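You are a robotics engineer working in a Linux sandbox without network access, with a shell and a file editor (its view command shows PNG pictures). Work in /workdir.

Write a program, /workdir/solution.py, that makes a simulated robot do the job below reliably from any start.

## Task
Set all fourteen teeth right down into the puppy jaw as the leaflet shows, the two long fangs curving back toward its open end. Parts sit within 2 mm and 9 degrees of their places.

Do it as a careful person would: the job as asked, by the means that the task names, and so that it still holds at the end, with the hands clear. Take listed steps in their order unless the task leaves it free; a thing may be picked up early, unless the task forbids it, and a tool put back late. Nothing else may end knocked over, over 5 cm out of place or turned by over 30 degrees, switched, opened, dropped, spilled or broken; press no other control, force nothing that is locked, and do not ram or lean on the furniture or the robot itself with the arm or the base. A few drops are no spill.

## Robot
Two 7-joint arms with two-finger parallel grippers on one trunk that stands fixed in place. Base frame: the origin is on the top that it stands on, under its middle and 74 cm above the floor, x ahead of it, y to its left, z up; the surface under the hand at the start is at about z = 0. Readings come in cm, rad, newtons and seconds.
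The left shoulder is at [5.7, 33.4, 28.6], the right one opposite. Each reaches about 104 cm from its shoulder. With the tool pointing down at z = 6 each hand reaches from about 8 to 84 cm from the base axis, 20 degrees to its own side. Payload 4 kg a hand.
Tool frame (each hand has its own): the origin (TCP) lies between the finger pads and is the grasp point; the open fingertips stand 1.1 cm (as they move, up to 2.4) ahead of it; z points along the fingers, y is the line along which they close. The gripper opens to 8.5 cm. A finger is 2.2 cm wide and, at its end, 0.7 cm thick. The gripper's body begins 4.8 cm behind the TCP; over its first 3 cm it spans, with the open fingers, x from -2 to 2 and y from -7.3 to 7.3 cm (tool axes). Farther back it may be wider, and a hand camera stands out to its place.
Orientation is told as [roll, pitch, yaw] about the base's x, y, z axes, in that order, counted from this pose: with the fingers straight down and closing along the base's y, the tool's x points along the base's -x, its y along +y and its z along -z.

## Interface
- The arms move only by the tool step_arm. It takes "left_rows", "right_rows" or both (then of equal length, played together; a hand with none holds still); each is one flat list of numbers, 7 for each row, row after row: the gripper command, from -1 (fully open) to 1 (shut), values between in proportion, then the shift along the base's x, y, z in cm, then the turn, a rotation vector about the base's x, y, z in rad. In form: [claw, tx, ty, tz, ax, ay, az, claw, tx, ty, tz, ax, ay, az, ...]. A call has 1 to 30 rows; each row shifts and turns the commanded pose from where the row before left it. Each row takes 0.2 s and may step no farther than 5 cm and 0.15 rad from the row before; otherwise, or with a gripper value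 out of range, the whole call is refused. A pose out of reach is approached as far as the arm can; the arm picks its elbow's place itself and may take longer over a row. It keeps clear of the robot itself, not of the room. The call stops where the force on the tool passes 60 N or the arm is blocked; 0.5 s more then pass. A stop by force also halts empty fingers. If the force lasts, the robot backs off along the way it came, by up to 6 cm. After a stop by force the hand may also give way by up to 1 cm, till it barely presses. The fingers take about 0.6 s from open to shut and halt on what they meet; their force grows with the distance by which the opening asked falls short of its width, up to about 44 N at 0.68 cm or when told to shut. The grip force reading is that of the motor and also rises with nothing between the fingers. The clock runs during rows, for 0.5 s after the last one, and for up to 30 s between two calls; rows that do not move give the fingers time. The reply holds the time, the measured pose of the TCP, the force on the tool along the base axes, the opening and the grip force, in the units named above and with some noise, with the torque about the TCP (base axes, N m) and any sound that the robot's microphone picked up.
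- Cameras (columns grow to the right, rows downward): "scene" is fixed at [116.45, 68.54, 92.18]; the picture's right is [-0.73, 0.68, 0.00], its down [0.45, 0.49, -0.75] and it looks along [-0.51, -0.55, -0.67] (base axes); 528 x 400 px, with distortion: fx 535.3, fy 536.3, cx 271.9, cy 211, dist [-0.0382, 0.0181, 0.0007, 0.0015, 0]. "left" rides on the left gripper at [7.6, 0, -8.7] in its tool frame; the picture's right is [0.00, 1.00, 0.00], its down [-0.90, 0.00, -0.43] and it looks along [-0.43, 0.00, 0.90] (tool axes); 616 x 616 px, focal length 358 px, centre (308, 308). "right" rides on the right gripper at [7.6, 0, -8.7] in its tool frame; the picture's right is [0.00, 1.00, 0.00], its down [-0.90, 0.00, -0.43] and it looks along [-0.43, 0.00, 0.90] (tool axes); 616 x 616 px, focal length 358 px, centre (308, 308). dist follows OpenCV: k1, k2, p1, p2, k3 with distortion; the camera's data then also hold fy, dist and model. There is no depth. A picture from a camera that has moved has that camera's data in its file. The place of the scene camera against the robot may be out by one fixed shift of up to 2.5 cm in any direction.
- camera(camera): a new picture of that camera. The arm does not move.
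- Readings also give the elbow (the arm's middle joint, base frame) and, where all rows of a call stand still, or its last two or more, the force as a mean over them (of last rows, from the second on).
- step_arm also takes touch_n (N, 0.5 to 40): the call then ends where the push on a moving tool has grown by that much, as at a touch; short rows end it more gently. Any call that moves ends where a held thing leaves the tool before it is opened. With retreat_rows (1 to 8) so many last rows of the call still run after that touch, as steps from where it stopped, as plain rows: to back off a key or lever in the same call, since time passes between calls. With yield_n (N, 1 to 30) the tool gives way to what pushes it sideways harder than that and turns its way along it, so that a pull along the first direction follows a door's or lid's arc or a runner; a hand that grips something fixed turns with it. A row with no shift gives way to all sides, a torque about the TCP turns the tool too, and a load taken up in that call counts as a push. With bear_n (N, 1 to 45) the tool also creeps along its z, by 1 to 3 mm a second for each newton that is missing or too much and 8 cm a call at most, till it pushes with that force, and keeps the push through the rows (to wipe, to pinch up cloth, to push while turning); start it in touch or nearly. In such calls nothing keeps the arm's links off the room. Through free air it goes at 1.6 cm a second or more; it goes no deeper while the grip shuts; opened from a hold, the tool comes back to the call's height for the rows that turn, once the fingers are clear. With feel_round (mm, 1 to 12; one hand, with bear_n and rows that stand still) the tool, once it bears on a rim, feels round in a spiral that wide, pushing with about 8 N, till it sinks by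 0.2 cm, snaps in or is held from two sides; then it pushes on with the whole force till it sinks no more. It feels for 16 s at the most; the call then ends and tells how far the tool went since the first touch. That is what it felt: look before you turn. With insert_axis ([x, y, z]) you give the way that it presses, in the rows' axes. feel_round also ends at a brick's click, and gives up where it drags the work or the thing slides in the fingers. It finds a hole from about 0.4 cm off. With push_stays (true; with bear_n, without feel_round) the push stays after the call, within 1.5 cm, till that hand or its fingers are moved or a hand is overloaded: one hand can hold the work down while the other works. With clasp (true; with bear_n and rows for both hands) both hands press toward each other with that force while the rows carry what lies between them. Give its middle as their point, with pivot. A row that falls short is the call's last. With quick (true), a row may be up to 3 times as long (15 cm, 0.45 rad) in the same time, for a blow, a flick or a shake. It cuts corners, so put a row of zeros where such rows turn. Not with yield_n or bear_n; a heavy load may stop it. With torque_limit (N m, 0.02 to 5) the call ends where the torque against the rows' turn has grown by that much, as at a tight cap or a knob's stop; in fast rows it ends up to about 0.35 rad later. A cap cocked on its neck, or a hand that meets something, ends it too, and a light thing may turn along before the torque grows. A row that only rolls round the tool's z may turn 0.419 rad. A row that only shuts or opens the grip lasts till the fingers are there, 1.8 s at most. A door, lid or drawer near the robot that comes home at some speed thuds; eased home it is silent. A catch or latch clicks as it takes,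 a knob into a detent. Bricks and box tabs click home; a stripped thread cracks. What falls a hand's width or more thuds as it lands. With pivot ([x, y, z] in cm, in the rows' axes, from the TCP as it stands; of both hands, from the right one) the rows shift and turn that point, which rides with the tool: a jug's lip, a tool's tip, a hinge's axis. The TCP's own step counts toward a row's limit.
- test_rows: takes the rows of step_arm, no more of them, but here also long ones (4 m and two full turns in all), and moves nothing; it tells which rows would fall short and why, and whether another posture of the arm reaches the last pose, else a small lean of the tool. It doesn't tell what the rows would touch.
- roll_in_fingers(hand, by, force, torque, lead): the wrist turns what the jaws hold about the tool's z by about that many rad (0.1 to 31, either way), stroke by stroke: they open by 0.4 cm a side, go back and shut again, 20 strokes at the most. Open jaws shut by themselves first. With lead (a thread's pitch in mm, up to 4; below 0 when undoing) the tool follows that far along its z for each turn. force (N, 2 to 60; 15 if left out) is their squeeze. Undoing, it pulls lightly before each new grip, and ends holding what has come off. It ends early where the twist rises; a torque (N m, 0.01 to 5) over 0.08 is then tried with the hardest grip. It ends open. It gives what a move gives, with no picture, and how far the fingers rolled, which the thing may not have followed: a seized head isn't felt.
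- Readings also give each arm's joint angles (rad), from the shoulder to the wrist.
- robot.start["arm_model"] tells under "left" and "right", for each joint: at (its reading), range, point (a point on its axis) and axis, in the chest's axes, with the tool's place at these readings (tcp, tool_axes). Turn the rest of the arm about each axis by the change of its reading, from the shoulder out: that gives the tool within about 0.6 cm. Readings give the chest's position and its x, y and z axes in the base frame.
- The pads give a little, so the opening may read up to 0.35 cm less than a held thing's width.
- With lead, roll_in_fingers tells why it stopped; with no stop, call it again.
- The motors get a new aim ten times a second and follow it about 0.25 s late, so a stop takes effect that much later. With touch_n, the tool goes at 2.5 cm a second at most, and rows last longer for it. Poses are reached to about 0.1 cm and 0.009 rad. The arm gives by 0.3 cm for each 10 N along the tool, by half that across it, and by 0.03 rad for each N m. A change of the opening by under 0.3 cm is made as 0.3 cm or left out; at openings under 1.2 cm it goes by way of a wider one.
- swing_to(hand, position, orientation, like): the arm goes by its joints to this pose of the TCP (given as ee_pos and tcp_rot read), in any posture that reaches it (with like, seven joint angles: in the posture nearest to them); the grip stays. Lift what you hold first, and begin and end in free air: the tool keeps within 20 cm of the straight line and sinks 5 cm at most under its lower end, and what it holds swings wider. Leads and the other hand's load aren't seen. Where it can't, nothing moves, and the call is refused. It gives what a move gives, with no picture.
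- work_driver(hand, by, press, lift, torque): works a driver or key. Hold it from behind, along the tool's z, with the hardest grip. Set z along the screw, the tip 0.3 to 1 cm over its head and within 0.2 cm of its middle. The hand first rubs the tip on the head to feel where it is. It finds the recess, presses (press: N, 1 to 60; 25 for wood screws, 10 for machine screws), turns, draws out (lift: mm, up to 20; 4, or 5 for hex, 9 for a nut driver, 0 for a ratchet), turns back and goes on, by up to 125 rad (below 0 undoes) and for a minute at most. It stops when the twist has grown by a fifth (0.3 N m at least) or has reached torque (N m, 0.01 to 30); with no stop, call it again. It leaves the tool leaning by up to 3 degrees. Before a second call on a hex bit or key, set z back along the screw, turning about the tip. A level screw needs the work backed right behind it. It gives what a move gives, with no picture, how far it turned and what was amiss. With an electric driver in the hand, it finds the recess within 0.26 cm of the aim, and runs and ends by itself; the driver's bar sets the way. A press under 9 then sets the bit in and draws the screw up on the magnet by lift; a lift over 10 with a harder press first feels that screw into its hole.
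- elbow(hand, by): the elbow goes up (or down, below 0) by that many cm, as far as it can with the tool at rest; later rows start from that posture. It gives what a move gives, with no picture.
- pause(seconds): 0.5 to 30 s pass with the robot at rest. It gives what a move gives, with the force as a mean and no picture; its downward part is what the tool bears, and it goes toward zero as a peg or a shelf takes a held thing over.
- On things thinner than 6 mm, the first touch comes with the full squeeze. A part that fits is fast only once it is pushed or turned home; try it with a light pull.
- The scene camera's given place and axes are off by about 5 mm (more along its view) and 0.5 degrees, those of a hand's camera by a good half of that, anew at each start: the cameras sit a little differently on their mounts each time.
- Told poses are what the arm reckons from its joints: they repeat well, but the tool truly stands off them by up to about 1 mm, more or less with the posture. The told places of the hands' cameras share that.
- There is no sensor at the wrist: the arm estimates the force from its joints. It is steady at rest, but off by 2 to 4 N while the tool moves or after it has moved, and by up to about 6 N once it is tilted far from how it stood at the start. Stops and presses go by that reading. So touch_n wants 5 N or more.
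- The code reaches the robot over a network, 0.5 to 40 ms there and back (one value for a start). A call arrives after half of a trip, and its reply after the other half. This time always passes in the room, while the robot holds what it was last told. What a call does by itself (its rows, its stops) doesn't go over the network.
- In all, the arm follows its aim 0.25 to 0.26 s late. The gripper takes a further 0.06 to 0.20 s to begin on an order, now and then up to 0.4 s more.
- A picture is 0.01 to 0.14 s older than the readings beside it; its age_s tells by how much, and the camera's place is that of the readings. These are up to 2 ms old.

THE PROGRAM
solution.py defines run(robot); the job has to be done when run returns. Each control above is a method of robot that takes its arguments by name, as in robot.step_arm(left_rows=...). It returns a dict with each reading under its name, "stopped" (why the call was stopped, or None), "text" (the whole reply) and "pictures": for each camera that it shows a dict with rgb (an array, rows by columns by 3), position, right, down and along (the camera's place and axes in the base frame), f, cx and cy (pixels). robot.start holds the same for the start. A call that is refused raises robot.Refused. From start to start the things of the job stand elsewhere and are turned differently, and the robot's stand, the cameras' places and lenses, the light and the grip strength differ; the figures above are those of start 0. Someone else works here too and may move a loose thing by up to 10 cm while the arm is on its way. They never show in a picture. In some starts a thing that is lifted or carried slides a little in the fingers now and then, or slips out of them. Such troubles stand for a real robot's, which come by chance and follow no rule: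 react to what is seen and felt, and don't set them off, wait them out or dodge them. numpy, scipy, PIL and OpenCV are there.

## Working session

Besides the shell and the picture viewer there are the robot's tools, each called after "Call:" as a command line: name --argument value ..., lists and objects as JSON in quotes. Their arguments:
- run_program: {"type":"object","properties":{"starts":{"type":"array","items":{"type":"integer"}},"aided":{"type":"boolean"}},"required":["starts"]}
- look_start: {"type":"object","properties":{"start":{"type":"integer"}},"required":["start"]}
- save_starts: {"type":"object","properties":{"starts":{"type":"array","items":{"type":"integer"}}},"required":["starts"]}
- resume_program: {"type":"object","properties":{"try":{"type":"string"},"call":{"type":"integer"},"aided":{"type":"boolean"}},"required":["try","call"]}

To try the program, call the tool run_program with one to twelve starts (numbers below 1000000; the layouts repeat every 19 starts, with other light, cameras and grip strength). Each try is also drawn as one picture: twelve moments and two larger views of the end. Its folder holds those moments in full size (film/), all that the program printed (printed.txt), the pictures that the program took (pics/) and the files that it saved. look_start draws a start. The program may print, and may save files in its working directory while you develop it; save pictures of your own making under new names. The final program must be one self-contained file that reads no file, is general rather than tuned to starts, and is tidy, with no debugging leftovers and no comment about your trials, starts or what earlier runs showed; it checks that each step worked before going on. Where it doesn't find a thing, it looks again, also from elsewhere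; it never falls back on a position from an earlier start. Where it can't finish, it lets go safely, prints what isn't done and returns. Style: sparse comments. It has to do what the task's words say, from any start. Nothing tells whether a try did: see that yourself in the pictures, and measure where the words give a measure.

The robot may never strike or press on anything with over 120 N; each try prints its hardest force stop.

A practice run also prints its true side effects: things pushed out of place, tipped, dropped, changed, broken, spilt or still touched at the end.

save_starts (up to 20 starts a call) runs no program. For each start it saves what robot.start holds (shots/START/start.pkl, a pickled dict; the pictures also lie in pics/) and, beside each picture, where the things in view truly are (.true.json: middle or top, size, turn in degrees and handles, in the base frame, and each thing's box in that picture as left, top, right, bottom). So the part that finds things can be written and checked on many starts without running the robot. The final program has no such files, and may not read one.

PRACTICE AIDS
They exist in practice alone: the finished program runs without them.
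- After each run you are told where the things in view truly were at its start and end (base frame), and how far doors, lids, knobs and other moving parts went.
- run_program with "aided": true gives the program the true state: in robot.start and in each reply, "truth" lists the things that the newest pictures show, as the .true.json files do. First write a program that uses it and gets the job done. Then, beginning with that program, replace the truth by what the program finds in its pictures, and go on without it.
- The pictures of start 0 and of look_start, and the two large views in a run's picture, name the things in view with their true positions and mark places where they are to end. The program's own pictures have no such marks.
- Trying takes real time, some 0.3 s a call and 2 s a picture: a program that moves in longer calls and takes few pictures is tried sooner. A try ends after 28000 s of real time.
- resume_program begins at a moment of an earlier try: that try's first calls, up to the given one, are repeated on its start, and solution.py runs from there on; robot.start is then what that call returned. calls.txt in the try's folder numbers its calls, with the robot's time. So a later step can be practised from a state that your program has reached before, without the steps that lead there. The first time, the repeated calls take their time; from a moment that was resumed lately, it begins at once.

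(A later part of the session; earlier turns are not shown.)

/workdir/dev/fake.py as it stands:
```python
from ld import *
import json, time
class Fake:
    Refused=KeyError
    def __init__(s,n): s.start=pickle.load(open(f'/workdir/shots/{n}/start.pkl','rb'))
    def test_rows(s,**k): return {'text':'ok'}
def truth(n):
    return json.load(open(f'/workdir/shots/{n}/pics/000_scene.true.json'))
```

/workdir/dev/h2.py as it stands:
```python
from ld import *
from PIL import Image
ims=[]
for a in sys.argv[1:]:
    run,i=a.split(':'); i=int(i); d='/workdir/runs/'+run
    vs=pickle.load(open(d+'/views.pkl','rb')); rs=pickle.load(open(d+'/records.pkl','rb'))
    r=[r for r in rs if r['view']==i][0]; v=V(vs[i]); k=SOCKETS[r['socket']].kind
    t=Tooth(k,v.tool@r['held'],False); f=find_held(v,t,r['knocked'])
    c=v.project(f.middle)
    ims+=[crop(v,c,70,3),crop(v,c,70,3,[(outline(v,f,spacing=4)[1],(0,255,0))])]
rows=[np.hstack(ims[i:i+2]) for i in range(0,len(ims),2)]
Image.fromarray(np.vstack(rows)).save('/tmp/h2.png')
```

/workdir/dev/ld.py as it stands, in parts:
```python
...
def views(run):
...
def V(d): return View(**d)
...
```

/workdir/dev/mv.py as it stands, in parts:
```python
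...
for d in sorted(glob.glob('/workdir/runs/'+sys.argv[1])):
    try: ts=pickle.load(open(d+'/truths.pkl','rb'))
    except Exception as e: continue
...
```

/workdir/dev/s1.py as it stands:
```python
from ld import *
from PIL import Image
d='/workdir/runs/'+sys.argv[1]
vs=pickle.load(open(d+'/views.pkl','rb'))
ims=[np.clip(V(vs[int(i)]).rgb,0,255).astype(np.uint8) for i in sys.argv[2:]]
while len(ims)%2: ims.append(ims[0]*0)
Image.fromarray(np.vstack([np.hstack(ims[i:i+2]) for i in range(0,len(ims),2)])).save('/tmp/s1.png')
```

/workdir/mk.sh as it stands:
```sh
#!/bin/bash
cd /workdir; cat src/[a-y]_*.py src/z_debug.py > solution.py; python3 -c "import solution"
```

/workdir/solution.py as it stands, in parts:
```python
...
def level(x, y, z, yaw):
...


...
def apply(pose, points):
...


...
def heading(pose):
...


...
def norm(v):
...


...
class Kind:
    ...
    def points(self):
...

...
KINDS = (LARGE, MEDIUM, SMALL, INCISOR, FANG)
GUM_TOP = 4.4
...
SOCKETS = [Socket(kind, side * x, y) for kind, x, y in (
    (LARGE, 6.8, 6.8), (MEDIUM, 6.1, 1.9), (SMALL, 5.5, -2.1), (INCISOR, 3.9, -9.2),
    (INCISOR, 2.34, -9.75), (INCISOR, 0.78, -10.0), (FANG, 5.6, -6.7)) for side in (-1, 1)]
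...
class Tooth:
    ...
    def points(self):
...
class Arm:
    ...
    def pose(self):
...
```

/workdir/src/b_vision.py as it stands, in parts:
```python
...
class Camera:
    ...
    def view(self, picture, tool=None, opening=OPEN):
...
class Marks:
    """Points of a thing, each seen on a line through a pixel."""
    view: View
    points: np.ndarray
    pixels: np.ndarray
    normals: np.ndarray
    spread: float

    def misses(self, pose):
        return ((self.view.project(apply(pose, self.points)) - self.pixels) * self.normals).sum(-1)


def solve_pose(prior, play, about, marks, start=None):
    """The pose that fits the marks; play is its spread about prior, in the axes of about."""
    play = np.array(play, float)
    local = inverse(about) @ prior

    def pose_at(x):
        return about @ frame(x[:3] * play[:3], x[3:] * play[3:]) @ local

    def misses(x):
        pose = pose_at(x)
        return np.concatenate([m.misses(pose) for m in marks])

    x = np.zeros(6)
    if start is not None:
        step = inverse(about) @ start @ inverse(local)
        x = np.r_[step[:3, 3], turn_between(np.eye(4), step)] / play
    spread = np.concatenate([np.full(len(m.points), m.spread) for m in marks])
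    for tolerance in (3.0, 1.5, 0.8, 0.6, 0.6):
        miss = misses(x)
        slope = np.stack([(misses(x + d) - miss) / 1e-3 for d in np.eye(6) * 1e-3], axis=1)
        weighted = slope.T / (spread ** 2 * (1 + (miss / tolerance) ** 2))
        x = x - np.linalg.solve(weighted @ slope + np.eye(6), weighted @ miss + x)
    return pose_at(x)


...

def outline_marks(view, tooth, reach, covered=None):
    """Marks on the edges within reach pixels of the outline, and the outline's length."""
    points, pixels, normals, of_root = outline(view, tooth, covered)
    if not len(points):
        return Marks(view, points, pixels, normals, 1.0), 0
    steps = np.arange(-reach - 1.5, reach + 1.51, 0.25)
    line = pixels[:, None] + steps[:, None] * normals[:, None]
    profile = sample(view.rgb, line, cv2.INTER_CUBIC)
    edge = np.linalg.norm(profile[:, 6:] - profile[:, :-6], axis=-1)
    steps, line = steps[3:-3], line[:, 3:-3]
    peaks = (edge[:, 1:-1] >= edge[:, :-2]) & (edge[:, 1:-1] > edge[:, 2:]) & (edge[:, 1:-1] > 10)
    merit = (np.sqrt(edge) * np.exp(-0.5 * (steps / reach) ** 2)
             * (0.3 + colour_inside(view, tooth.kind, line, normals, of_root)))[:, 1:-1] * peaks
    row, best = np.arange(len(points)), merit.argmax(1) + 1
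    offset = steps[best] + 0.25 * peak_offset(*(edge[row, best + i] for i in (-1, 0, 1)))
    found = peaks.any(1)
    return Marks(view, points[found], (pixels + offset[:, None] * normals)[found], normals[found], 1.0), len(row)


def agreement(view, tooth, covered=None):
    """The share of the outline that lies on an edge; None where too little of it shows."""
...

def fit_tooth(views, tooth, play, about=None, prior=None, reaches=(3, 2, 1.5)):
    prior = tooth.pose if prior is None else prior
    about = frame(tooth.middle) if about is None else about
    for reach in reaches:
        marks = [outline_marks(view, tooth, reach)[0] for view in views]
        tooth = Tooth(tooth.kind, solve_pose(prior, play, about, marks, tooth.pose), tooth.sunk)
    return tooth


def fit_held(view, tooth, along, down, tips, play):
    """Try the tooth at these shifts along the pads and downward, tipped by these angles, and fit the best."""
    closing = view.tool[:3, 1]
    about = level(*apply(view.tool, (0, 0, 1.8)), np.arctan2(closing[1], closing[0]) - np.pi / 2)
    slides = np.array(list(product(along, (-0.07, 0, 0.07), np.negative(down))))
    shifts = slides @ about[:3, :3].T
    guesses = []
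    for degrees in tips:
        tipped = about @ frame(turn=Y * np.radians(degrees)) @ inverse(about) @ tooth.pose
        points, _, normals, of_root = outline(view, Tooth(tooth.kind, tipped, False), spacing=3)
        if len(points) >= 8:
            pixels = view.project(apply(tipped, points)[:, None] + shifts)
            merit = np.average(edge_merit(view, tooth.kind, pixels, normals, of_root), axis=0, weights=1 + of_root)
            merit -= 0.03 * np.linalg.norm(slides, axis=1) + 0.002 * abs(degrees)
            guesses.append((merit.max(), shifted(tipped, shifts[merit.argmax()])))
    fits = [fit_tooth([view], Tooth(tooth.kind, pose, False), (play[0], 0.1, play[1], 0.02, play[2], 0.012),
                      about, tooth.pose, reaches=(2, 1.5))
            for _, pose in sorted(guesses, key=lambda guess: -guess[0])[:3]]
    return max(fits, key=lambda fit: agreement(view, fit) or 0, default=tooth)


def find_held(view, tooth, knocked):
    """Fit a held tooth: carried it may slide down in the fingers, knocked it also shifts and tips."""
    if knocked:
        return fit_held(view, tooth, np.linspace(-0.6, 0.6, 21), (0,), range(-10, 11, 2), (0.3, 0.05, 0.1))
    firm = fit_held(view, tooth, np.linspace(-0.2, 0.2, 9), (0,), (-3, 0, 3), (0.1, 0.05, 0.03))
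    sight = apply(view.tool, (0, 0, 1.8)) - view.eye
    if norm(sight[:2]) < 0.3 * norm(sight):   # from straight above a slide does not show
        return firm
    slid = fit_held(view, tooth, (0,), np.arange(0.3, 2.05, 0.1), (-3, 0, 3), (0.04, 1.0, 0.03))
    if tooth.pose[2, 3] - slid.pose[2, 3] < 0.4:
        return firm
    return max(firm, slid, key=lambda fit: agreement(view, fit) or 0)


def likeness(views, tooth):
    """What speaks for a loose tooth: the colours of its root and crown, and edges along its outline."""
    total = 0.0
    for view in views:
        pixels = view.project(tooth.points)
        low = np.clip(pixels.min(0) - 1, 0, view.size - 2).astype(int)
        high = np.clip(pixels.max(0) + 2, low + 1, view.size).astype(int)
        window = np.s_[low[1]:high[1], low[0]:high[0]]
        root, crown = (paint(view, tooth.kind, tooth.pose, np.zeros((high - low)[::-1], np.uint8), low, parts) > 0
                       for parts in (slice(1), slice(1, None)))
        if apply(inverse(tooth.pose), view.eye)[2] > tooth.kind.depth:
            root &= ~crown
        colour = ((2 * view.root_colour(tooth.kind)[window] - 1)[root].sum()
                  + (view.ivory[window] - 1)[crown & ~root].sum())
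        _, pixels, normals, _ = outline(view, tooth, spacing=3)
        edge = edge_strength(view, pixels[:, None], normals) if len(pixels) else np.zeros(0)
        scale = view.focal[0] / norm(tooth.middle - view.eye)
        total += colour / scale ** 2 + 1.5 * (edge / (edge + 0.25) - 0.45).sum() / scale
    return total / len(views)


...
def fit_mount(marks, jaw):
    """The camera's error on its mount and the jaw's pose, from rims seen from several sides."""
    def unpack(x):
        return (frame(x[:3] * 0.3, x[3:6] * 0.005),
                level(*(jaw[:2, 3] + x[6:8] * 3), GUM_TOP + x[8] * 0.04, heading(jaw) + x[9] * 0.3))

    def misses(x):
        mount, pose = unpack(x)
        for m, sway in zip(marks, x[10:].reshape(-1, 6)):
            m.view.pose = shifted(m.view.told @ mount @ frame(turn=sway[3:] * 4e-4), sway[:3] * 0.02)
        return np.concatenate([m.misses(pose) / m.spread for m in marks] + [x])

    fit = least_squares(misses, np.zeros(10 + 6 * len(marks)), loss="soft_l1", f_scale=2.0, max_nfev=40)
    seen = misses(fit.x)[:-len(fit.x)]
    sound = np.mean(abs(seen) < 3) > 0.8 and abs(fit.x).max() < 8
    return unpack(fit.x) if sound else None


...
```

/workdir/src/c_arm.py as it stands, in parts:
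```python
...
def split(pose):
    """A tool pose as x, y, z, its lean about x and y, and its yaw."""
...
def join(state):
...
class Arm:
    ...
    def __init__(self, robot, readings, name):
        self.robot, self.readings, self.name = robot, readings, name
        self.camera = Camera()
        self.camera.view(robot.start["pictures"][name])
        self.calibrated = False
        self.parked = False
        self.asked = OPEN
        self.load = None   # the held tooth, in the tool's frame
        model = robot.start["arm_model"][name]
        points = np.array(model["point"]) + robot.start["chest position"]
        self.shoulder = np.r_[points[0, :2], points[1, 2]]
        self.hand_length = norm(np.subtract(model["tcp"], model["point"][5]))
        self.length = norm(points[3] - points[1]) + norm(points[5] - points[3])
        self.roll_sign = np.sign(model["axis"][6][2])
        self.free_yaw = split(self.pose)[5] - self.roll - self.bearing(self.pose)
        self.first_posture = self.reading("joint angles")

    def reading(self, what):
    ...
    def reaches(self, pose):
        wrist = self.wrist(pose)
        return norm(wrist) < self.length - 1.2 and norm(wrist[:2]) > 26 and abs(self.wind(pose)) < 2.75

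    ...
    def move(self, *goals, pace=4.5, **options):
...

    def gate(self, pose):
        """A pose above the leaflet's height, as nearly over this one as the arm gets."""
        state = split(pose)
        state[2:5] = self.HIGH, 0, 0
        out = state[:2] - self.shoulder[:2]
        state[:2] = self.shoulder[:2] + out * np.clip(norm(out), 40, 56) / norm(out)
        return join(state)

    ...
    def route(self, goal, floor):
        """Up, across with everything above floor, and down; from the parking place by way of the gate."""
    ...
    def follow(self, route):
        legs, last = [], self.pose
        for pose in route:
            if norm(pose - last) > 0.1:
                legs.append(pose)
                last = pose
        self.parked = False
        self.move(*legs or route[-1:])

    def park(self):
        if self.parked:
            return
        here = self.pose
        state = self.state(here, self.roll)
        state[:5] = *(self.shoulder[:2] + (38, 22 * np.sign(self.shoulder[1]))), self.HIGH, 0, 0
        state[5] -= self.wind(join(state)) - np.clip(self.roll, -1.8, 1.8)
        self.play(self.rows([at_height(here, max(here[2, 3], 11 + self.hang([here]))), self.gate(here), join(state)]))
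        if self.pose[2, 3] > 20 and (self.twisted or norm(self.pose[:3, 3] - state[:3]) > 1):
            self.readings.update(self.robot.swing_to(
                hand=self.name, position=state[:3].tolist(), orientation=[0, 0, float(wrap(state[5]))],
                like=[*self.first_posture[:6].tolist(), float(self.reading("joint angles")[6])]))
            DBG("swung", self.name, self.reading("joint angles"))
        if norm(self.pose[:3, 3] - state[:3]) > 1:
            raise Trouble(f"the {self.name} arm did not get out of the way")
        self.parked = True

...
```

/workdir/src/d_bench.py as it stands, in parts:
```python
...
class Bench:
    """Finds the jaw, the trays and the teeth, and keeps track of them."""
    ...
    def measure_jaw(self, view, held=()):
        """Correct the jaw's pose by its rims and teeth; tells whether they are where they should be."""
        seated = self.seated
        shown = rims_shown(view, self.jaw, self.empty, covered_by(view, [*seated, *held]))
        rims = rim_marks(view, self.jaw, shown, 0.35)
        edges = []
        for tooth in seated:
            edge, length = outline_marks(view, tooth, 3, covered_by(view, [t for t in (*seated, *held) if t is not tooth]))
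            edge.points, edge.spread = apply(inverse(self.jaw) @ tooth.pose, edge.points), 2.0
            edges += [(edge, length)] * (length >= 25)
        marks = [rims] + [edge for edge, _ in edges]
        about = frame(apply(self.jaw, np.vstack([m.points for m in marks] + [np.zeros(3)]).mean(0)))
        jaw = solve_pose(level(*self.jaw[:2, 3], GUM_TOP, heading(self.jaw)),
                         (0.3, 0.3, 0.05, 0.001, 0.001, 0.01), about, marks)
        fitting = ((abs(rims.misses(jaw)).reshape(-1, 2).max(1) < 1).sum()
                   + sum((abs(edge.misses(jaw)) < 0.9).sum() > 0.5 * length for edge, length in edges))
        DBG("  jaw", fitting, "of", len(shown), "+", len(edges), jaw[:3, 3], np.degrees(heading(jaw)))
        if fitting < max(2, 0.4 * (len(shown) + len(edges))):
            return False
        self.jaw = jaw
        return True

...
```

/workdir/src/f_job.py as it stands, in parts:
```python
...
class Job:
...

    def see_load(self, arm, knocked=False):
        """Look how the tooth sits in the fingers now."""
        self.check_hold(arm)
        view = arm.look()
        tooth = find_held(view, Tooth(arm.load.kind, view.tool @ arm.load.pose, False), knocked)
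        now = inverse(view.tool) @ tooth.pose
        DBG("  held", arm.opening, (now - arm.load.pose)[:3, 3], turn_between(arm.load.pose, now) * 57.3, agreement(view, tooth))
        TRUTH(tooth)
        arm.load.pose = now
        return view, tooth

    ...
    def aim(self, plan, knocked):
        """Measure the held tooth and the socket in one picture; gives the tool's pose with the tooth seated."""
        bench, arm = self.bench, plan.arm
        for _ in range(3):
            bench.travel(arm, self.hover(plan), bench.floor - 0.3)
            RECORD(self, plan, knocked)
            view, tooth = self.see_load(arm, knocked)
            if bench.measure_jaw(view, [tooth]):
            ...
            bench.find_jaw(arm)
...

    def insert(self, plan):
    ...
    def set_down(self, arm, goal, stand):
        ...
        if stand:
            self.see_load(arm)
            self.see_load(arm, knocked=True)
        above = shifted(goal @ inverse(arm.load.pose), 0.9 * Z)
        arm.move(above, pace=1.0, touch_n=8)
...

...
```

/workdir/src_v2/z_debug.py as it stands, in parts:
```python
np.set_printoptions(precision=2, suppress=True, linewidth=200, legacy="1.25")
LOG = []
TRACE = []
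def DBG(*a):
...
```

```bash
cd /workdir && cat > dev/ed.py <<'E'
def sub(path, old, new, count=1):
    path='/workdir/src/'+path
    s=open(path).read()
    assert s.count(old)>=1, (path, old)
    assert count==0 or s.count(old)==count, (path, old, s.count(old))
    open(path,'w').write(s.replace(old,new))
E
cd dev && python3 - <<'E'
from ed import sub
sub('c_arm.py','''        self.length = norm(points[3] - points[1]) + norm(points[5] - points[3])
''','''        self.upper, self.fore = norm(points[3] - points[1]), norm(points[5] - points[3])
''')
sub('c_arm.py','norm(wrist) < self.length - 1.2','norm(wrist) < self.upper + self.fore - 1.2')
sub('c_arm.py','''self.shoulder[:2] + (38, 22 * np.sign''','''self.shoulder[:2] + (27, 26 * np.sign''')
sub('c_arm.py','''    def gate(self, pose):''','''    def lift_elbow(self):
        """The elbow drifts sideways, which brings it down toward the leaflet."""
        wrist = self.wrist(self.pose)
        span = norm(wrist)
        bend = np.arccos(min((self.upper ** 2 + span ** 2 - self.fore ** 2) / (2 * self.upper * span), 1))
        sag = self.shoulder[2] + self.upper * np.sin(np.arcsin(wrist[2] / span) + bend) - self.reading("elbow")[2]
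        if sag > 4:
            self.readings.update(self.robot.elbow(hand=self.name, by=float(sag - 1)))
            DBG("  elbow", sag, self.reading("elbow"), self.reading("joint angles"), self.readings["text"][:150].replace("\\n", " "))

    def gate(self, pose):''')
sub('c_arm.py','''        self.move(*legs or route[-1:])
''','''        self.move(*legs or route[-1:])
        self.lift_elbow()
''')
sub('b_vision.py','abs(fit.x).max() < 8','abs(fit.x).max() < 15')
sub('d_bench.py','(0.3, 0.3, 0.05, 0.001, 0.001, 0.01)','(0.3, 0.3, 0.05, JT, JT, 0.01)')
E
cd .. && sed -i 's/^LOG = \[\]/LOG = []; JT = 0.004/' src/z_debug.py && ./mk.sh && cd dev && cat > j1.py <<'E'
import sys,glob,re
from ld import *
import solution
from fake import Fake
np.set_printoptions(precision=2,suppress=True,linewidth=200,floatmode='fixed',sign=' ')
b=Bench(Fake(0))
for d in sorted(sum([glob.glob('/workdir/runs/'+a) for a in sys.argv[1:]],[])):
    vs=pickle.load(open(d+'/views.pkl','rb')); rs=pickle.load(open(d+'/records.pkl','rb'))
    print(d)
    for r in rs:
        v=V(vs[r['view']]); s=SOCKETS[r['socket']]
        t=Tooth(s.kind,v.tool@r['held'],False)
        b.filled={SOCKETS[i]:f for i,f in r['filled']}
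        out=[]
        for jt in (0.001,0.004,0.01):
            solution.JT=jt; b.jaw=r['jaw'].copy(); solution.LOG.clear()
            ok=b.measure_jaw(v,[t]); m=apply(b.jaw,s.mouth)
            if jt==0.001: m0=m
            out.append(solution.LOG[-1].split('[')[0][6:]+str(m-m0)+str(b.jaw[:2,2]*100))
        print(r['view'],s.kind.name[:3],' | '.join(out))
E
python3 j1.py 019_start44 019_start43
```

```text
/workdir/runs/019_start43
12 lar 3 of 3 + 0 [ 0.00  0.00  0.00][ 0.01 -0.01] | 3 of 3 + 0 [ 0.00 -0.00  0.01][ 0.11 -0.09] | 3 of 3 + 0 [ 0.00 -0.00  0.01][ 0.29 -0.24]
15 lar 13 of 12 + 1 [ 0.00  0.00  0.00][ 0.09  0.09] | 13 of 12 + 1 [ 0.01 -0.00 -0.02][ 0.20  0.23] | 13 of 12 + 1 [ 0.01 -0.00 -0.03][ 0.21  0.25]
18 med 5 of 3 + 2 [ 0.00  0.00  0.00][-0.00 -0.03] | 5 of 3 + 2 [ 0.00 -0.00 -0.00][ 0.00 -0.15] | 5 of 3 + 2 [ 0.00 -0.00 -0.00][ 0.05 -0.19]
21 med 13 of 10 + 3 [ 0.00  0.00  0.00][ 0.10  0.11] | 13 of 10 + 3 [ 0.01 -0.01 -0.06][ 0.35  0.47] | 13 of 10 + 3 [ 0.02 -0.01 -0.07][ 0.41  0.56]
24 sma 13 of 9 + 4 [ 0.00  0.00  0.00][ 0.08  0.05] | 13 of 9 + 4 [-0.00 -0.00 -0.02][ 0.22  0.18] | 13 of 9 + 4 [-0.00 -0.00 -0.02][ 0.24  0.20]
27 sma 12 of 8 + 5 [ 0.00  0.00  0.00][ 0.08  0.00] | 12 of 8 + 5 [ 0.00 -0.00  0.02][ 0.25  0.02] | 12 of 8 + 5 [ 0.00 -0.00  0.02][ 0.29  0.03]
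30 inc 10 of 8 + 3 [ 0.00  0.00  0.00][ 0.03  0.01] | 10 of 8 + 3 [ 0.00  0.00  0.00][ 0.16  0.03] | 10 of 8 + 3 [ 0.00  0.00  0.00][ 0.21  0.01]
33 inc 11 of 7 + 4 [ 0.00  0.00  0.00][ 0.05  0.01] | 10 of 7 + 4 [-0.00  0.00 -0.00][ 0.24  0.01] | 10 of 7 + 4 [-0.00  0.00 -0.01][ 0.31 -0.02]
36 inc 10 of 6 + 5 [ 0.00  0.00  0.00][ 0.03  0.00] | 10 of 6 + 5 [-0.00 -0.00 -0.01][ 0.17 -0.04] | 10 of 6 + 5 [-0.00 -0.00 -0.01][ 0.24 -0.09]
39 inc 10 of 4 + 6 [ 0.00  0.00  0.00][ 0.04  0.01] | 9 of 4 + 6 [-0.00  0.00 -0.01][ 0.24  0.13] | 9 of 4 + 6 [-0.00  0.00 -0.00][ 0.35  0.34]
42 inc 9 of 3 + 6 [ 0.00  0.00  0.00][-0.01 -0.01] | 9 of 3 + 6 [ 0.00 -0.00 -0.00][-0.04 -0.12] | 9 of 3 + 6 [-0.00 -0.00 -0.01][-0.06 -0.36]
45 inc 11 of 2 + 9 [ 0.00  0.00  0.00][ 0.02  0.03] | 11 of 2 + 9 [ 0.00  0.00 -0.00][ 0.14  0.23] | 11 of 2 + 9 [ 0.00  0.01 -0.01][ 0.22  0.33]
48 fan 12 of 2 + 11 [ 0.00  0.00  0.00][ 0.04 -0.00] | 11 of 2 + 11 [ 0.00 -0.00  0.02][ 0.26  0.02] | 11 of 2 + 11 [ 0.01 -0.01  0.03][ 0.37  0.05]
51 fan 9 of 0 + 10 [ 0.00  0.00  0.00][-0.00  0.00] | 9 of 0 + 10 [-0.00  0.00 -0.00][-0.01  0.05] | 9 of 0 + 10 [-0.00  0.00 -0.01][-0.01  0.17]
52 fan 10 of 0 + 10 [ 0.00  0.00  0.00][-0.00  0.01] | 10 of 0 + 10 [-0.00  0.00 -0.00][-0.01  0.12] | 10 of 0 + 10 [-0.00  0.00 -0.01][-0.02  0.42]
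53 fan 10 of 0 + 10 [ 0.00  0.00  0.00][-0.00  0.01] | 10 of 0 + 10 [-0.00 -0.00 -0.00][ 0.00  0.09] | 10 of 0 + 10 [-0.00 -0.00 -0.02][ 0.05  0.37]
54 fan 10 of 0 + 10 [ 0.00  0.00  0.00][-0.00  0.01] | 10 of 0 + 10 [-0.00  0.00 -0.00][-0.02  0.14] | 10 of 0 + 10 [-0.00  0.00 -0.02][-0.02  0.48]
55 fan 10 of 0 + 10 [ 0.00  0.00  0.00][-0.00  0.01] | 10 of 0 + 10 [-0.00  0.00 -0.00][-0.03  0.12] | 10 of 0 + 10 [-0.00  0.00 -0.01][-0.07  0.43]
/workdir/runs/019_start44
16 lar 4 of 4 + 0 [ 0.00  0.00  0.00][-0.02 -0.06] | 4 of 4 + 0 [ 0.00 -0.00  0.00][ 0.01 -0.22] | 4 of 4 + 0 [-0.00 -0.00 -0.01][ 0.09 -0.29]
19 lar 4 of 3 + 1 [ 0.00  0.00  0.00][ 0.02 -0.02] | 4 of 3 + 1 [ 0.00  0.02  0.04][ 0.22 -0.12] | 4 of 3 + 1 [ 0.01  0.04  0.09][ 0.57 -0.19]
22 med 6 of 4 + 2 [ 0.00  0.00  0.00][ 0.02 -0.04] | 6 of 4 + 2 [-0.00 -0.01 -0.02][ 0.15 -0.21] | 6 of 4 + 2 [-0.01 -0.01 -0.03][ 0.24 -0.30]
25 med 5 of 3 + 2 [ 0.00  0.00  0.00][-0.01 -0.03] | 5 of 3 + 2 [-0.00  0.00  0.00][-0.12 -0.14] | 5 of 3 + 2 [-0.00 -0.00 -0.00][-0.24 -0.20]
28 sma 5 of 4 + 3 [ 0.00  0.00  0.00][-0.03 -0.01] | 5 of 4 + 3 [-0.00 -0.01 -0.02][-0.22 -0.02] | 5 of 4 + 3 [-0.00 -0.01 -0.02][-0.30 -0.03]
31 sma 5 of 3 + 4 [ 0.00  0.00  0.00][ 0.07  0.02] | 5 of 3 + 4 [-0.00 -0.00 -0.03][ 0.28  0.02] | 5 of 3 + 4 [-0.00 -0.01 -0.04][ 0.36 -0.03]
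34 inc 7 of 3 + 4 [ 0.00  0.00  0.00][ 0.00  0.02] | 7 of 3 + 4 [ 0.00 -0.00  0.01][ 0.05  0.12] | 7 of 3 + 4 [ 0.00 -0.00  0.01][ 0.13  0.19]
37 inc 9 of 3 + 6 [ 0.00  0.00  0.00][ 0.01  0.01] | 9 of 3 + 6 [ 0.00 -0.00  0.00][ 0.16  0.09] | 8 of 3 + 6 [ 0.00  0.00  0.00][ 0.31  0.14]
40 inc 10 of 4 + 7 [ 0.00  0.00  0.00][ 0.02 -0.02] | 10 of 4 + 7 [ 0.00  0.00 -0.01][ 0.17 -0.07] | 10 of 4 + 7 [ 0.00  0.00 -0.01][ 0.27 -0.07]
43 inc 10 of 4 + 6 [ 0.00  0.00  0.00][ 0.02  0.01] | 10 of 4 + 6 [-0.00 -0.00  0.01][ 0.12  0.03] | 10 of 4 + 6 [-0.00 -0.00  0.01][ 0.16  0.02]
51 inc 8 of 3 + 6 [ 0.00  0.00  0.00][ 0.03  0.01] | 8 of 3 + 6 [-0.00 -0.00  0.01][ 0.15  0.04] | 8 of 3 + 6 [-0.01 -0.00  0.02][ 0.19  0.05]
59 inc 9 of 2 + 8 [ 0.00  0.00  0.00][-0.00  0.02] | 9 of 2 + 8 [-0.00  0.00  0.01][ 0.02  0.19] | 9 of 2 + 8 [-0.00 -0.00  0.01][ 0.08  0.41]
62 fan 6 of 2 + 10 [ 0.00  0.00  0.00][ 0.07 -0.01] | 8 of 2 + 10 [-0.01 -0.02 -0.06][ 0.58 -0.16] | 8 of 2 + 10 [-0.02 -0.02 -0.09][ 0.83 -0.29]
77 fan 13 of 1 + 12 [ 0.00  0.00  0.00][ 0.00  0.02] | 13 of 1 + 12 [-0.00 -0.00  0.00][ 0.01  0.13] | 13 of 1 + 12 [-0.00 -0.00  0.00][-0.00  0.18]
```

```bash
cd /workdir && sed -i 's/(0.3, 0.3, 0.05, JT, JT, 0.01)/(0.3, 0.3, 0.05, 0.002, 0.002, 0.01)/' src/d_bench.py && sed -i 's/; JT = 0.004//' src/z_debug.py && ./mk.sh; dev/lg.sh 019_start43 | grep -v "socket " | tail -32 | cut -c1-200; cd dev; python3 h2.py 019_start43:51 019_start43:54; python3 s1.py 019_start43 51 50
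```

```text
v47 tooth [38.2 14.69 0.69] [-0.04 -0.07 0.01] 35.56 0.98
 grip 1.85 1.83 [-2. 2.2 2.9]
v48 held 1.85 [-0.1 0.06 0.11] [-0.34 -0.2 0.18] 0.84
 truth-est [ 0.09 -0.06 0.15] jaw 12 of 2 + 11 [60.55 27.22 4.39] 45.71
 in [-0.07 0.01 -0.13] [1.6 4.9 3.9] 1.85
v49 jaw 10 of 1 + 11 [60.54 27.24 4.38] 45.72
 seated -0.00 0.92 1.00
fang left 5.60 [85.54 41.84 5.5 -0.41 -0.39 2.32] [68.34 27.45 7.2 -0.39 -0.4 2.37] 423.10
v50 tooth [86.5 40.91 0.68] [ 0.05 -0.01 0.01] 42.66 1.00
 grip 1.85 1.83 [ 0.2 2.3 -1.6]
v51 held 1.85 [-0.2 -0.02 -0.11] [-0.34 -2.99 0.13] 0.72
 truth-est [-0.02 0.06 -0.04] jaw 9 of 0 + 10 [60.51 27.21 4.42] 45.60
 in [0.02 0.05 1.94] [-0.7 3. 4.3] 1.85
v52 held 1.85 [-0.1 0.01 -0.09] [ 0.33 -1.72 -0.69] 0.69
 truth-est [ 0.03 0.06 -0.11] jaw 10 of 0 + 10 [60.49 27.19 4.4 ] 45.61
 in [0. 0.06 2.05] [-1.8 3.6 4.8] 1.85
v53 held 1.85 [-0.11 0.05 -0.04] [-0.35 -1.65 -0.41] 0.68
 truth-est [ 0.05 0.01 -0.06] jaw 10 of 0 + 10 [60.48 27.22 4.39] 45.61
 in [ 0.09 -0.05 2.01] [-2. 1.9 4.5] 1.85
v54 held 1.85 [0.28 0.07 0.21] [0.16 5.41 0.24] 0.66
 truth-est [ 0.1 0.17 -0.09] jaw 10 of 0 + 10 [60.51 27.22 4.41] 45.56
 in [-0.12 0.02 1.28] [-0.2 -1.3 0.5] 1.85
v55 held 1.85 [-0.01 0.04 -0.02] [ 0.1 -0.07 0.42] 0.69
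 truth-est [ 0.1 0.15 -0.14] jaw 10 of 0 + 10 [60.49 27.21 4.4 ] 45.59
 in [-0.06 -0.11 0.12] [0.6 2. 4.9] 1.85
v56 jaw 9 of 0 + 9 [60.47 27.19 4.39] 45.83
 seated 0.08 0.96 1.00
v60 jaw 13 of 0 + 14 [60.51 27.21 4.39] 45.61
 jaw 13 of 0 + 14 [60.54 27.23 4.4 ] 45.60
 jaw 13 of 0 + 14 [60.53 27.24 4.41] 45.67
 jaw 12 of 0 + 13 [60.46 27.22 4.35] 45.84
cpu 18 s, 61 views
```

View /tmp/s1.png

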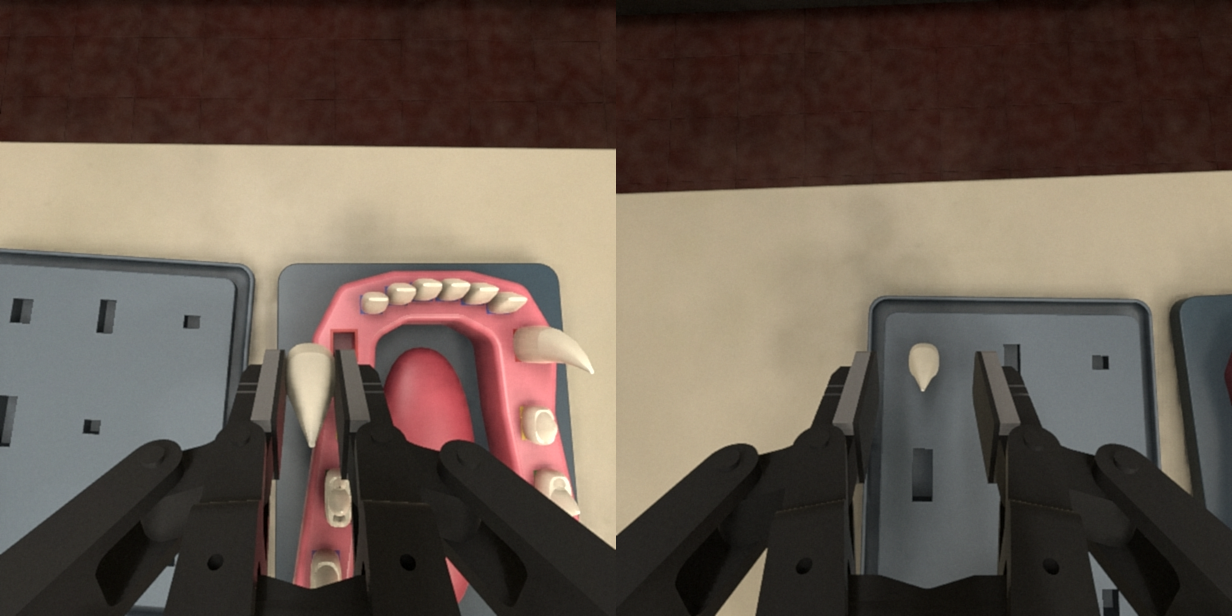

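View /tmp/h2.png

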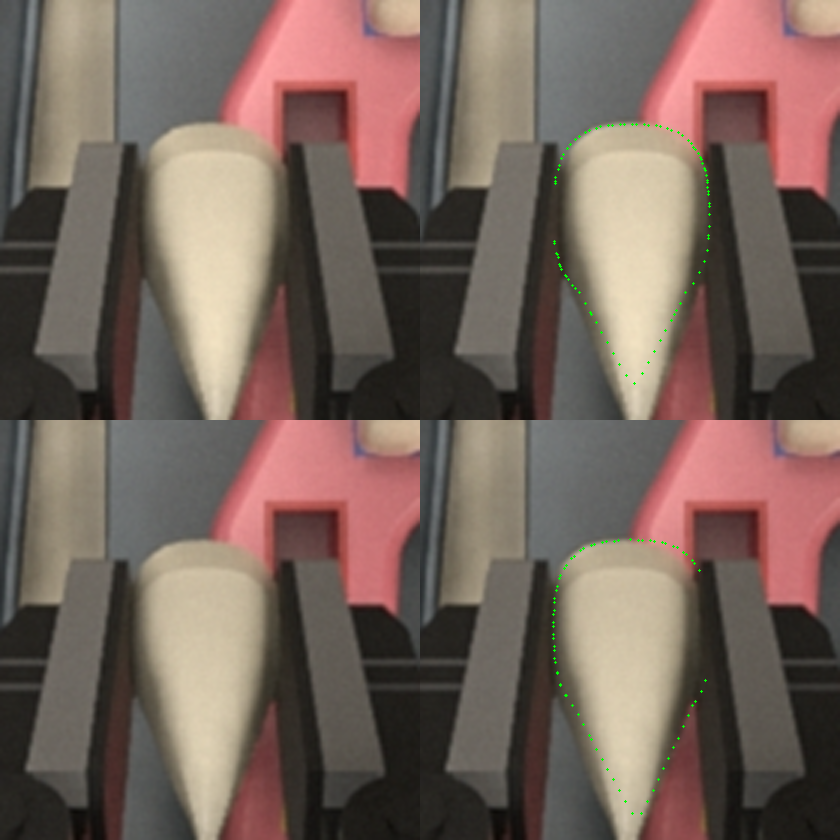

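```bash
cd /workdir/dev && python3 - <<'E'
from ed import sub
sub('b_vision.py','''    spread: float

''','''    spread: float      # in pixels, for all or for each

''')
sub('b_vision.py','np.full(len(m.points), m.spread)','np.ones(len(m.points)) * m.spread')
sub('b_vision.py','''def outline_marks(view, tooth, reach, covered=None):''','''def outline_marks(view, tooth, reach, covered=None, crown_spread=1.0):''')
sub('b_vision.py','''    return Marks(view, points[found], (pixels + offset[:, None] * normals)[found], normals[found], 1.0), len(row)''',
'''    pixels, spread = pixels + offset[:, None] * normals, np.where(of_root, 1.0, crown_spread)
    return Marks(view, points[found], pixels[found], normals[found], spread[found]), len(row)''')
sub('b_vision.py','reaches=(3, 2, 1.5)):\n    prior','reaches=(3, 2, 1.5), crown_spread=1.0):\n    prior')
sub('b_vision.py','marks = [outline_marks(view, tooth, reach)[0]','marks = [outline_marks(view, tooth, reach, None, crown_spread)[0]')
sub('b_vision.py','about, tooth.pose, reaches=(2, 1.5))','about, tooth.pose, reaches=(2, 1.5), crown_spread=CS)')
E
cd .. && sed -i 's/^LOG = \[\]/LOG = []; CS = 1/' src/z_debug.py && ./mk.sh && cd dev && cat > h3.py <<'E'
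import sys,glob,re
from ld import *
import solution
from fake import Fake
np.set_printoptions(precision=3,suppress=True,linewidth=200,floatmode='fixed',sign=' ')
b=Bench(Fake(0)); cases=[]
for d in sorted(sum([glob.glob('/workdir/runs/'+a) for a in sys.argv[1:]],[])):
    vs=pickle.load(open(d+'/views.pkl','rb')); rs=pickle.load(open(d+'/records.pkl','rb')); ts=pickle.load(open(d+'/truths.pkl','rb'))
    cen=lambda x:np.array(x.get('centre',x.get('middle')))
    fin=np.array([cen(x) for t in ts[-4:] for x in t if 'tooth' in x['name']])
    J=rs[-1]['jaw']; P=np.array([apply(s.seat,(s.kind.points.max(0)+s.kind.points.min(0))/2) for s in SOCKETS])
    Q=fin[cdist(apply(J,P),fin).argmin(1)]
    x=least_squares(lambda x:(apply(level(x[0],x[1],GUM_TOP,x[2]),P)-Q)[:,:2].ravel(),[*J[:2,3],heading(J)]).x
    JT=level(x[0],x[1],GUM_TOP,x[2])
    for r in rs:
        if r['knocked']: continue
        v=V(vs[r['view']]); s=SOCKETS[r['socket']]; k=s.kind
        t=Tooth(k,v.tool@r['held'],False)
        b.filled={SOCKETS[i]:f for i,f in r['filled']}; b.jaw=r['jaw'].copy(); b.measure_jaw(v,[t])
        c=(k.points.max(0)+k.points.min(0))/2
        tc=min([cen(x) for x in ts[r['view']] if 'tooth' in x['name']],key=lambda x:norm(x-apply(t.pose,c)))
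        tip=tc-t.pose[:3,:3]@c+apply(b.jaw,s.mouth)-apply(JT,s.mouth)
        if abs(tip[2]-t.pose[2,3])>0.6: continue
        cases.append((d[14:],r['view'],vs[r['view']],t,tip))
pickle.dump([(a,i,v,KINDS.index(t.kind),t.pose,tip) for a,i,v,t,tip in cases],open('/tmp/held.pkl','wb')); print(len(cases))
E
python3 h3.py '018_*' '019_*'; cat > h4.py <<'E'
from ld import *
import solution
np.set_printoptions(precision=3,suppress=True,linewidth=200,floatmode='fixed',sign=' ')
C=[(a,i,V(v),Tooth(KINDS[k],p,False),tip) for a,i,v,k,p,tip in pickle.load(open('/tmp/held.pkl','rb'))]
def ev(name,f):
    E=[]
    for a,i,v,t,tip in C:
        y=v.tool[:3,1]; E.append((tip-f(v,t).pose[:3,3])@np.stack([np.cross(Z,y),y,Z],1))
    E=np.array(E); w=np.argsort(-abs(E[:,:2]).max(1))[:4]
    print(name,'mean',E.mean(0),'rms',np.sqrt((E**2).mean(0)),'n>.14',(abs(E[:,:2]).max(1)>0.14).sum(),[(C[j][0][2:],C[j][1],E[j,:2].round(2).tolist()) for j in w],flush=True)
ev('prior',lambda v,t:t)
for cs,tips,play in ((1,(-3,0,3),(0.1,0.05,0.03)),(1,(0,),(0.1,0.05,0.01)),(3,(0,),(0.1,0.05,0.01)),(6,(0,),(0.1,0.05,0.01)),(3,(0,),(0.1,0.05,0.02)),(3,(0,),(0.06,0.05,0.01)),(3,(0,),(0.06,0.1,0.01)),(6,(0,),(0.04,0.05,0.01))):
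    solution.CS=cs
    ev(f'{cs} {tips} {play}',lambda v,t:fit_held(v,t,np.linspace(-0.2,0.2,9),(0,),tips,play))
E
python3 h4.py
```

```text
169
prior mean [-0.022  0.005 -0.021] rms [ 0.081  0.070  0.066] n>.14 21 [('8_start25', 57, [0.27, 0.0]), ('8_start25', 63, [0.25, 0.06]), ('9_start25', 70, [0.23, 0.22]), ('8_start21', 88, [-0.23, -0.03])]
1 (-3, 0, 3) (0.1, 0.05, 0.03) mean [-0.006 -0.006  0.018] rms [ 0.060  0.050  0.070] n>.14 10 [('8_start25', 57, [0.26, -0.03]), ('8_start21', 32, [-0.09, -0.19]), ('8_start20', 55, [-0.08, 0.19]), ('9_start44', 62, [-0.01, 0.17])]
1 (0,) (0.1, 0.05, 0.01) mean [-0.016 -0.007  0.014] rms [ 0.055  0.050  0.069] n>.14 5 [('8_start25', 57, [0.23, -0.04]), ('8_start21', 32, [-0.09, -0.19]), ('8_start20', 55, [-0.06, 0.18]), ('9_start44', 62, [-0.01, 0.16])]
3 (0,) (0.1, 0.05, 0.01) mean [-0.028 -0.006 -0.010] rms [ 0.058  0.051  0.062] n>.14 6 [('8_start20', 55, [-0.05, 0.21]), ('8_start25', 57, [0.2, -0.03]), ('8_start21', 32, [-0.09, -0.19]), ('9_start44', 62, [0.02, 0.19])]
6 (0,) (0.1, 0.05, 0.01) mean [-0.031 -0.005 -0.014] rms [ 0.059  0.051  0.063] n>.14 6 [('8_start20', 55, [-0.05, 0.22]), ('8_start21', 32, [-0.09, -0.19]), ('9_start44', 62, [0.03, 0.19]), ('9_start30', 19, [-0.04, 0.17])]
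3 (0,) (0.1, 0.05, 0.02) mean [-0.027 -0.006 -0.010] rms [ 0.058  0.051  0.062] n>.14 6 [('8_start20', 55, [-0.05, 0.21]), ('8_start25', 57, [0.19, -0.03]), ('8_start21', 32, [-0.09, -0.19]), ('9_start44', 62, [0.02, 0.19])]
3 (0,) (0.06, 0.05, 0.01) mean [-0.028 -0.006 -0.008] rms [ 0.058  0.051  0.061] n>.14 6 [('8_start25', 57, [0.21, -0.03]), ('8_start20', 55, [-0.05, 0.21]), ('8_start21', 32, [-0.09, -0.19]), ('9_start44', 62, [0.01, 0.18])]
3 (0,) (0.06, 0.1, 0.01) mean [-0.018 -0.006  0.011] rms [ 0.057  0.051  0.067] n>.14 6 [('8_start25', 57, [0.26, -0.02]), ('8_start20', 55, [-0.05, 0.21]), ('8_start21', 32, [-0.09, -0.19]), ('9_start44', 62, [-0.0, 0.18])]
6 (0,) (0.04, 0.05, 0.01) mean [-0.030 -0.005 -0.011] rms [ 0.060  0.051  0.062] n>.14 7 [('8_start20', 55, [-0.05, 0.22]), ('8_start25', 57, [0.19, -0.03]), ('8_start21', 32, [-0.08, -0.19]), ('9_start44', 62, [0.0, 0.19])]
```

```bash
cd /workdir/dev && python3 - <<'E'
from ed import sub
sub('b_vision.py','''    spread: float      # in pixels, for all or for each

''','''    spread: float

''')
sub('b_vision.py','np.ones(len(m.points)) * m.spread','np.full(len(m.points), m.spread)')
sub('b_vision.py','''def outline_marks(view, tooth, reach, covered=None, crown_spread=1.0):''','''def outline_marks(view, tooth, reach, covered=None):''')
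sub('b_vision.py','''    pixels, spread = pixels + offset[:, None] * normals, np.where(of_root, 1.0, crown_spread)
    return Marks(view, points[found], pixels[found], normals[found], spread[found]), len(row)''','''    return Marks(view, points[found], (pixels + offset[:, None] * normals)[found], normals[found], 1.0), len(row)''')
sub('b_vision.py','reaches=(3, 2, 1.5), crown_spread=1.0):\n    prior','reaches=(3, 2, 1.5)):\n    prior')
sub('b_vision.py','marks = [outline_marks(view, tooth, reach, None, crown_spread)[0]','marks = [outline_marks(view, tooth, reach)[0]')
sub('b_vision.py','about, tooth.pose, reaches=(2, 1.5), crown_spread=CS)','about, tooth.pose, reaches=(2, 1.5))')
s=open('../src/b_vision.py').read()
a=s.index('def find_held'); b=s.index('def likeness')
s=s[:a]+'''def find_held(view, tooth, trust):
    """A held tooth sits as it was taken or has slid down; it counts as askew if that fits better by trust."""
    def share(fit):
        return agreement(view, fit) or 0

    best = fit_held(view, tooth, np.linspace(-0.2, 0.2, 9), (0,), (0,), (0.1, 0.05, 0.01))
    sight = apply(view.tool, (0, 0, 1.8)) - view.eye
    if norm(sight[:2]) > 0.3 * norm(sight):   # from straight above a slide does not show
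        slid = fit_held(view, tooth, (0,), np.arange(0.3, 2.05, 0.1), (-3, 0, 3), (0.04, 1.0, 0.03))
        if tooth.pose[2, 3] - slid.pose[2, 3] > 0.4 and share(slid) > share(best):
            best = slid
    askew = fit_held(view, best, np.linspace(-0.6, 0.6, 21), (0,), range(-10, 11, 2), (0.3, 0.05, 0.1))
    return askew if share(askew) > share(best) + trust else best


'''+s[b:]
open('../src/b_vision.py','w').write(s)
sub('f_job.py','def see_load(self, arm, knocked=False):','def see_load(self, arm, trust):')
sub('f_job.py','arm.load.pose, False), knocked)','arm.load.pose, False), trust)')
sub('f_job.py','''            view, tooth = self.see_load(arm, knocked)''','''            view, tooth = self.see_load(arm, 0.1 if knocked else 0.25)''')
sub('f_job.py','''            self.see_load(arm)
            self.see_load(arm, knocked=True)
''','''            self.see_load(arm, 0)
''')
E
cd .. && sed -i 's/; CS = 1//' src/z_debug.py && ./mk.sh && cd dev && cat > h5.py <<'E'
from ld import *
import time
np.set_printoptions(precision=2,suppress=True,linewidth=200,floatmode='fixed',sign=' ')
C=[(a,i,V(v),Tooth(KINDS[k],p,False),tip) for a,i,v,k,p,tip in pickle.load(open('/tmp/held.pkl','rb'))]
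t0=time.time(); n=0
for a,i,v,t,tip in C:
    y=v.tool[:3,1]; R=np.stack([np.cross(Z,y),y,Z],1)
    f=find_held(v,t,9); g=find_held(v,t,0.05)
    if f.pose[2,3]<t.pose[2,3]-0.3 or norm(f.pose-g.pose)>1e-6: print(a,i,t.kind.name[:3],(tip-f.pose[:3,3])@R,round(agreement(v,f),2),(tip-g.pose[:3,3])@R,round(agreement(v,g),2))
print((time.time()-t0)/len(C)/2)
E
python3 h5.py
```

```text
018_start16 31 sma [-0.05 -0.07  0.04] 0.76 [-0.03 -0.08  0.08] 0.89
018_start16 37 inc [-0.10 -0.01 -0.04] 0.68 [-0.08 -0.01 -0.03] 0.74
018_start16 49 inc [-0.03 -0.00  0.06] 0.92 [-0.01 -0.00  0.09] 0.98
018_start20 16 lar [-0.03  0.03 -0.02] 0.8 [-0.01  0.03  0.03] 0.86
018_start20 25 med [-0.01  0.10  0.02] 0.66 [ 0.01  0.11  0.05] 0.88
018_start20 34 inc [ 0.02 -0.04  0.07] 0.78 [ 0.05 -0.05  0.11] 0.84
018_start20 37 inc [ 0.04 -0.03  0.02] 0.86 [ 0.06 -0.02  0.04] 0.93
018_start20 43 inc [-0.11 -0.01 -0.04] 0.74 [-0.11  0.01 -0.04] 0.83
018_start20 46 inc [-0.02  0.05  0.12] 0.78 [-0.00  0.06  0.15] 0.86
018_start20 55 fan [-0.06  0.18 -0.02] 0.39 [-0.02  0.25  0.04] 0.46
018_start21 16 lar [-0.08 -0.10 -0.02] 0.64 [-0.04 -0.09  0.05] 0.78
018_start21 44 inc [-0.01 -0.01  0.06] 0.74 [ 0.02 -0.01  0.11] 0.85
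018_start21 50 inc [-0.02 -0.03 -0.02] 0.76 [ 0.03 -0.04  0.04] 0.84
018_start21 88 fan [-0.12 -0.01 -0.12] 0.68 [-0.07 -0.02 -0.04] 0.74
018_start22 65 inc [ 0.09 -0.03  0.11] 0.78 [ 0.11 -0.03  0.13] 0.86
018_start22 71 inc [ 0.01 -0.09 -0.02] 0.72 [ 0.04 -0.09  0.02] 0.86
018_start24 15 lar [ 0.01  0.10 -0.10] 0.76 [ 0.22 -0.01 -0.08] 0.89
018_start24 27 sma [ 0.01 -0.01 -0.03] 0.8 [ 0.02 -0.02 -0.01] 0.89
018_start24 33 inc [-0.01 -0.06  0.02] 0.77 [ 0.01 -0.06  0.04] 0.84
018_start24 36 inc [-0.04 -0.01 -0.11] 0.71 [-0.01 -0.01 -0.08] 0.88
018_start24 39 inc [-0.02 -0.09  0.00] 0.74 [ 0.00 -0.10  0.03] 0.81
018_start24 48 fan [-0.07 -0.01  0.10] 0.78 [-0.05 -0.00  0.15] 0.85
018_start24 51 fan [-0.09 -0.04  0.07] 0.72 [-0.11 -0.03  0.17] 0.83
018_start25 39 inc [ 0.09 -0.06  0.02] 0.66 [ 0.15 -0.07  0.07] 0.81
018_start25 42 inc [-0.06 -0.04  0.03] 0.73 [-0.01 -0.04  0.08] 0.81
018_start25 45 inc [ 0.09 -0.05  0.15] 0.78 [ 0.14 -0.06  0.18] 0.84
018_start25 63 fan [ 0.17  0.01  0.35] 0.7 [ 0.17  0.01  0.35] 0.7
019_start21 16 lar [-0.03  0.04  0.08] 0.8 [-0.02  0.03  0.12] 0.85
019_start21 19 lar [ 0.00 -0.11  0.06] 0.7 [-0.02 -0.13  0.02] 0.8
019_start21 34 inc [ 0.00  0.05  0.08] 0.79 [ 0.02  0.05  0.09] 0.85
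019_start25 30 med [ 0.03  0.01 -0.00] 0.63 [ 0.03  0.02 -0.02] 0.69
019_start25 39 inc [ 0.03  0.04  0.12] 0.71 [ 0.07  0.04  0.17] 0.84
019_start25 42 inc [ 0.02  0.01  0.05] 0.74 [ 0.09 -0.01  0.11] 0.8
019_start25 48 inc [ 0.04  0.05 -0.07] 0.62 [ 0.10  0.06 -0.03] 0.76
019_start25 56 inc [-0.03 -0.01  0.07] 0.7 [ 0.02 -0.01  0.13] 0.76
019_start25 67 fan [-0.01 -0.05 -0.04] 0.52 [ 0.12 -0.01  0.08] 0.74
019_start25 70 fan [ 0.15  0.04  0.39] 0.8 [ 0.15  0.04  0.39] 0.8
019_start30 16 lar [-0.01 -0.02  0.04] 0.82 [-0.01 -0.03  0.06] 0.87
019_start30 19 lar [-0.02  0.12  0.10] 0.73 [-0.05  0.17  0.04] 0.87
019_start30 22 med [ 0.01  0.01  0.01] 0.82 [ 0.02  0.02  0.02] 0.91
019_start30 28 sma [-0.06  0.01  0.04] 0.84 [-0.04  0.02  0.06] 0.89
019_start30 37 inc [-0.03  0.04 -0.08] 0.8 [-0.00  0.05 -0.05] 0.85
019_start30 46 inc [-0.06  0.03 -0.02] 0.85 [-0.03  0.04  0.01] 0.93
019_start30 52 fan [ 0.04 -0.04 -0.01] 0.67 [ 0.14 -0.04  0.11] 0.82
019_start30 55 fan [-0.00  0.03  0.03] 0.73 [ 0.02  0.03  0.09] 0.82
019_start37 16 lar [-0.05 -0.05 -0.03] 0.72 [-0.01 -0.06  0.05] 0.79
019_start37 31 sma [-0.06 -0.05 -0.06] 0.83 [-0.03 -0.05  0.00] 0.88
019_start37 37 inc [-0.06 -0.06  0.05] 0.77 [-0.05 -0.07  0.06] 0.83
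019_start37 43 inc [ 0.00  0.00  0.04] 0.82 [ 0.03  0.00  0.07] 0.9
019_start37 46 inc [-0.04  0.04  0.12] 0.78 [-0.03  0.05  0.15] 0.85
019_start37 49 inc [-0.04  0.08 -0.01] 0.82 [-0.01  0.08  0.04] 0.93
019_start37 52 fan [-0.04 -0.00  0.09] 0.77 [-0.01  0.01  0.14] 0.83
019_start43 18 med [ 0.02  0.02  0.07] 0.81 [ 0.05  0.02  0.11] 0.92
019_start43 21 med [-0.05 -0.03 -0.02] 0.62 [ 0.02 -0.10  0.00] 0.67
019_start43 36 inc [-0.05 -0.02  0.09] 0.78 [-0.01 -0.02  0.13] 0.89
019_start43 42 inc [-0.08  0.02 -0.06] 0.72 [-0.05  0.03 -0.03] 0.77
019_start44 22 med [-0.04 -0.09  0.03] 0.41 [-0.02 -0.09  0.03] 0.84
019_start44 31 sma [-0.06 -0.00 -0.04] 0.83 [-0.03 -0.01 -0.03] 0.88
019_start44 34 inc [ 0.03 -0.04  0.01] 0.77 [ 0.07 -0.04  0.03] 0.88
019_start44 40 inc [-0.01  0.02  0.07] 0.77 [ 0.04  0.01  0.11] 0.83
019_start44 51 inc [ 0.03 -0.06  0.09] 0.69 [ 0.08 -0.07  0.11] 0.74
019_start44 62 fan [-0.01  0.16 -0.06] 0.49 [-0.01  0.24 -0.06] 0.61
0.0768468669180334
```

```bash
cd /workdir && sed -i 's/0.1 if knocked else 0.25/0.15 if knocked else 0.3/' src/f_job.py && ./mk.sh && cat > dev/ok.py <<'E'
import sys,glob,pickle,numpy as np
sys.path.insert(0,'/workdir')
from solution import *
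Zs={'incis':4.7,'small':4.7,'mediu':4.9,'large':5.0,'canin':5.8}
for d in sorted(sum([glob.glob('/workdir/runs/'+a) for a in sys.argv[1:]],[])):
    ts=pickle.load(open(d+'/truths.pkl','rb'))
    print(d[14:],[sum(abs(x.get('centre',x.get('middle'))[2]-Zs[x['name'][:5]])<0.15 for x in t if 'tooth' in x['name']) for t in ts[-3:] if t])
E
```

```text
(no output)
```

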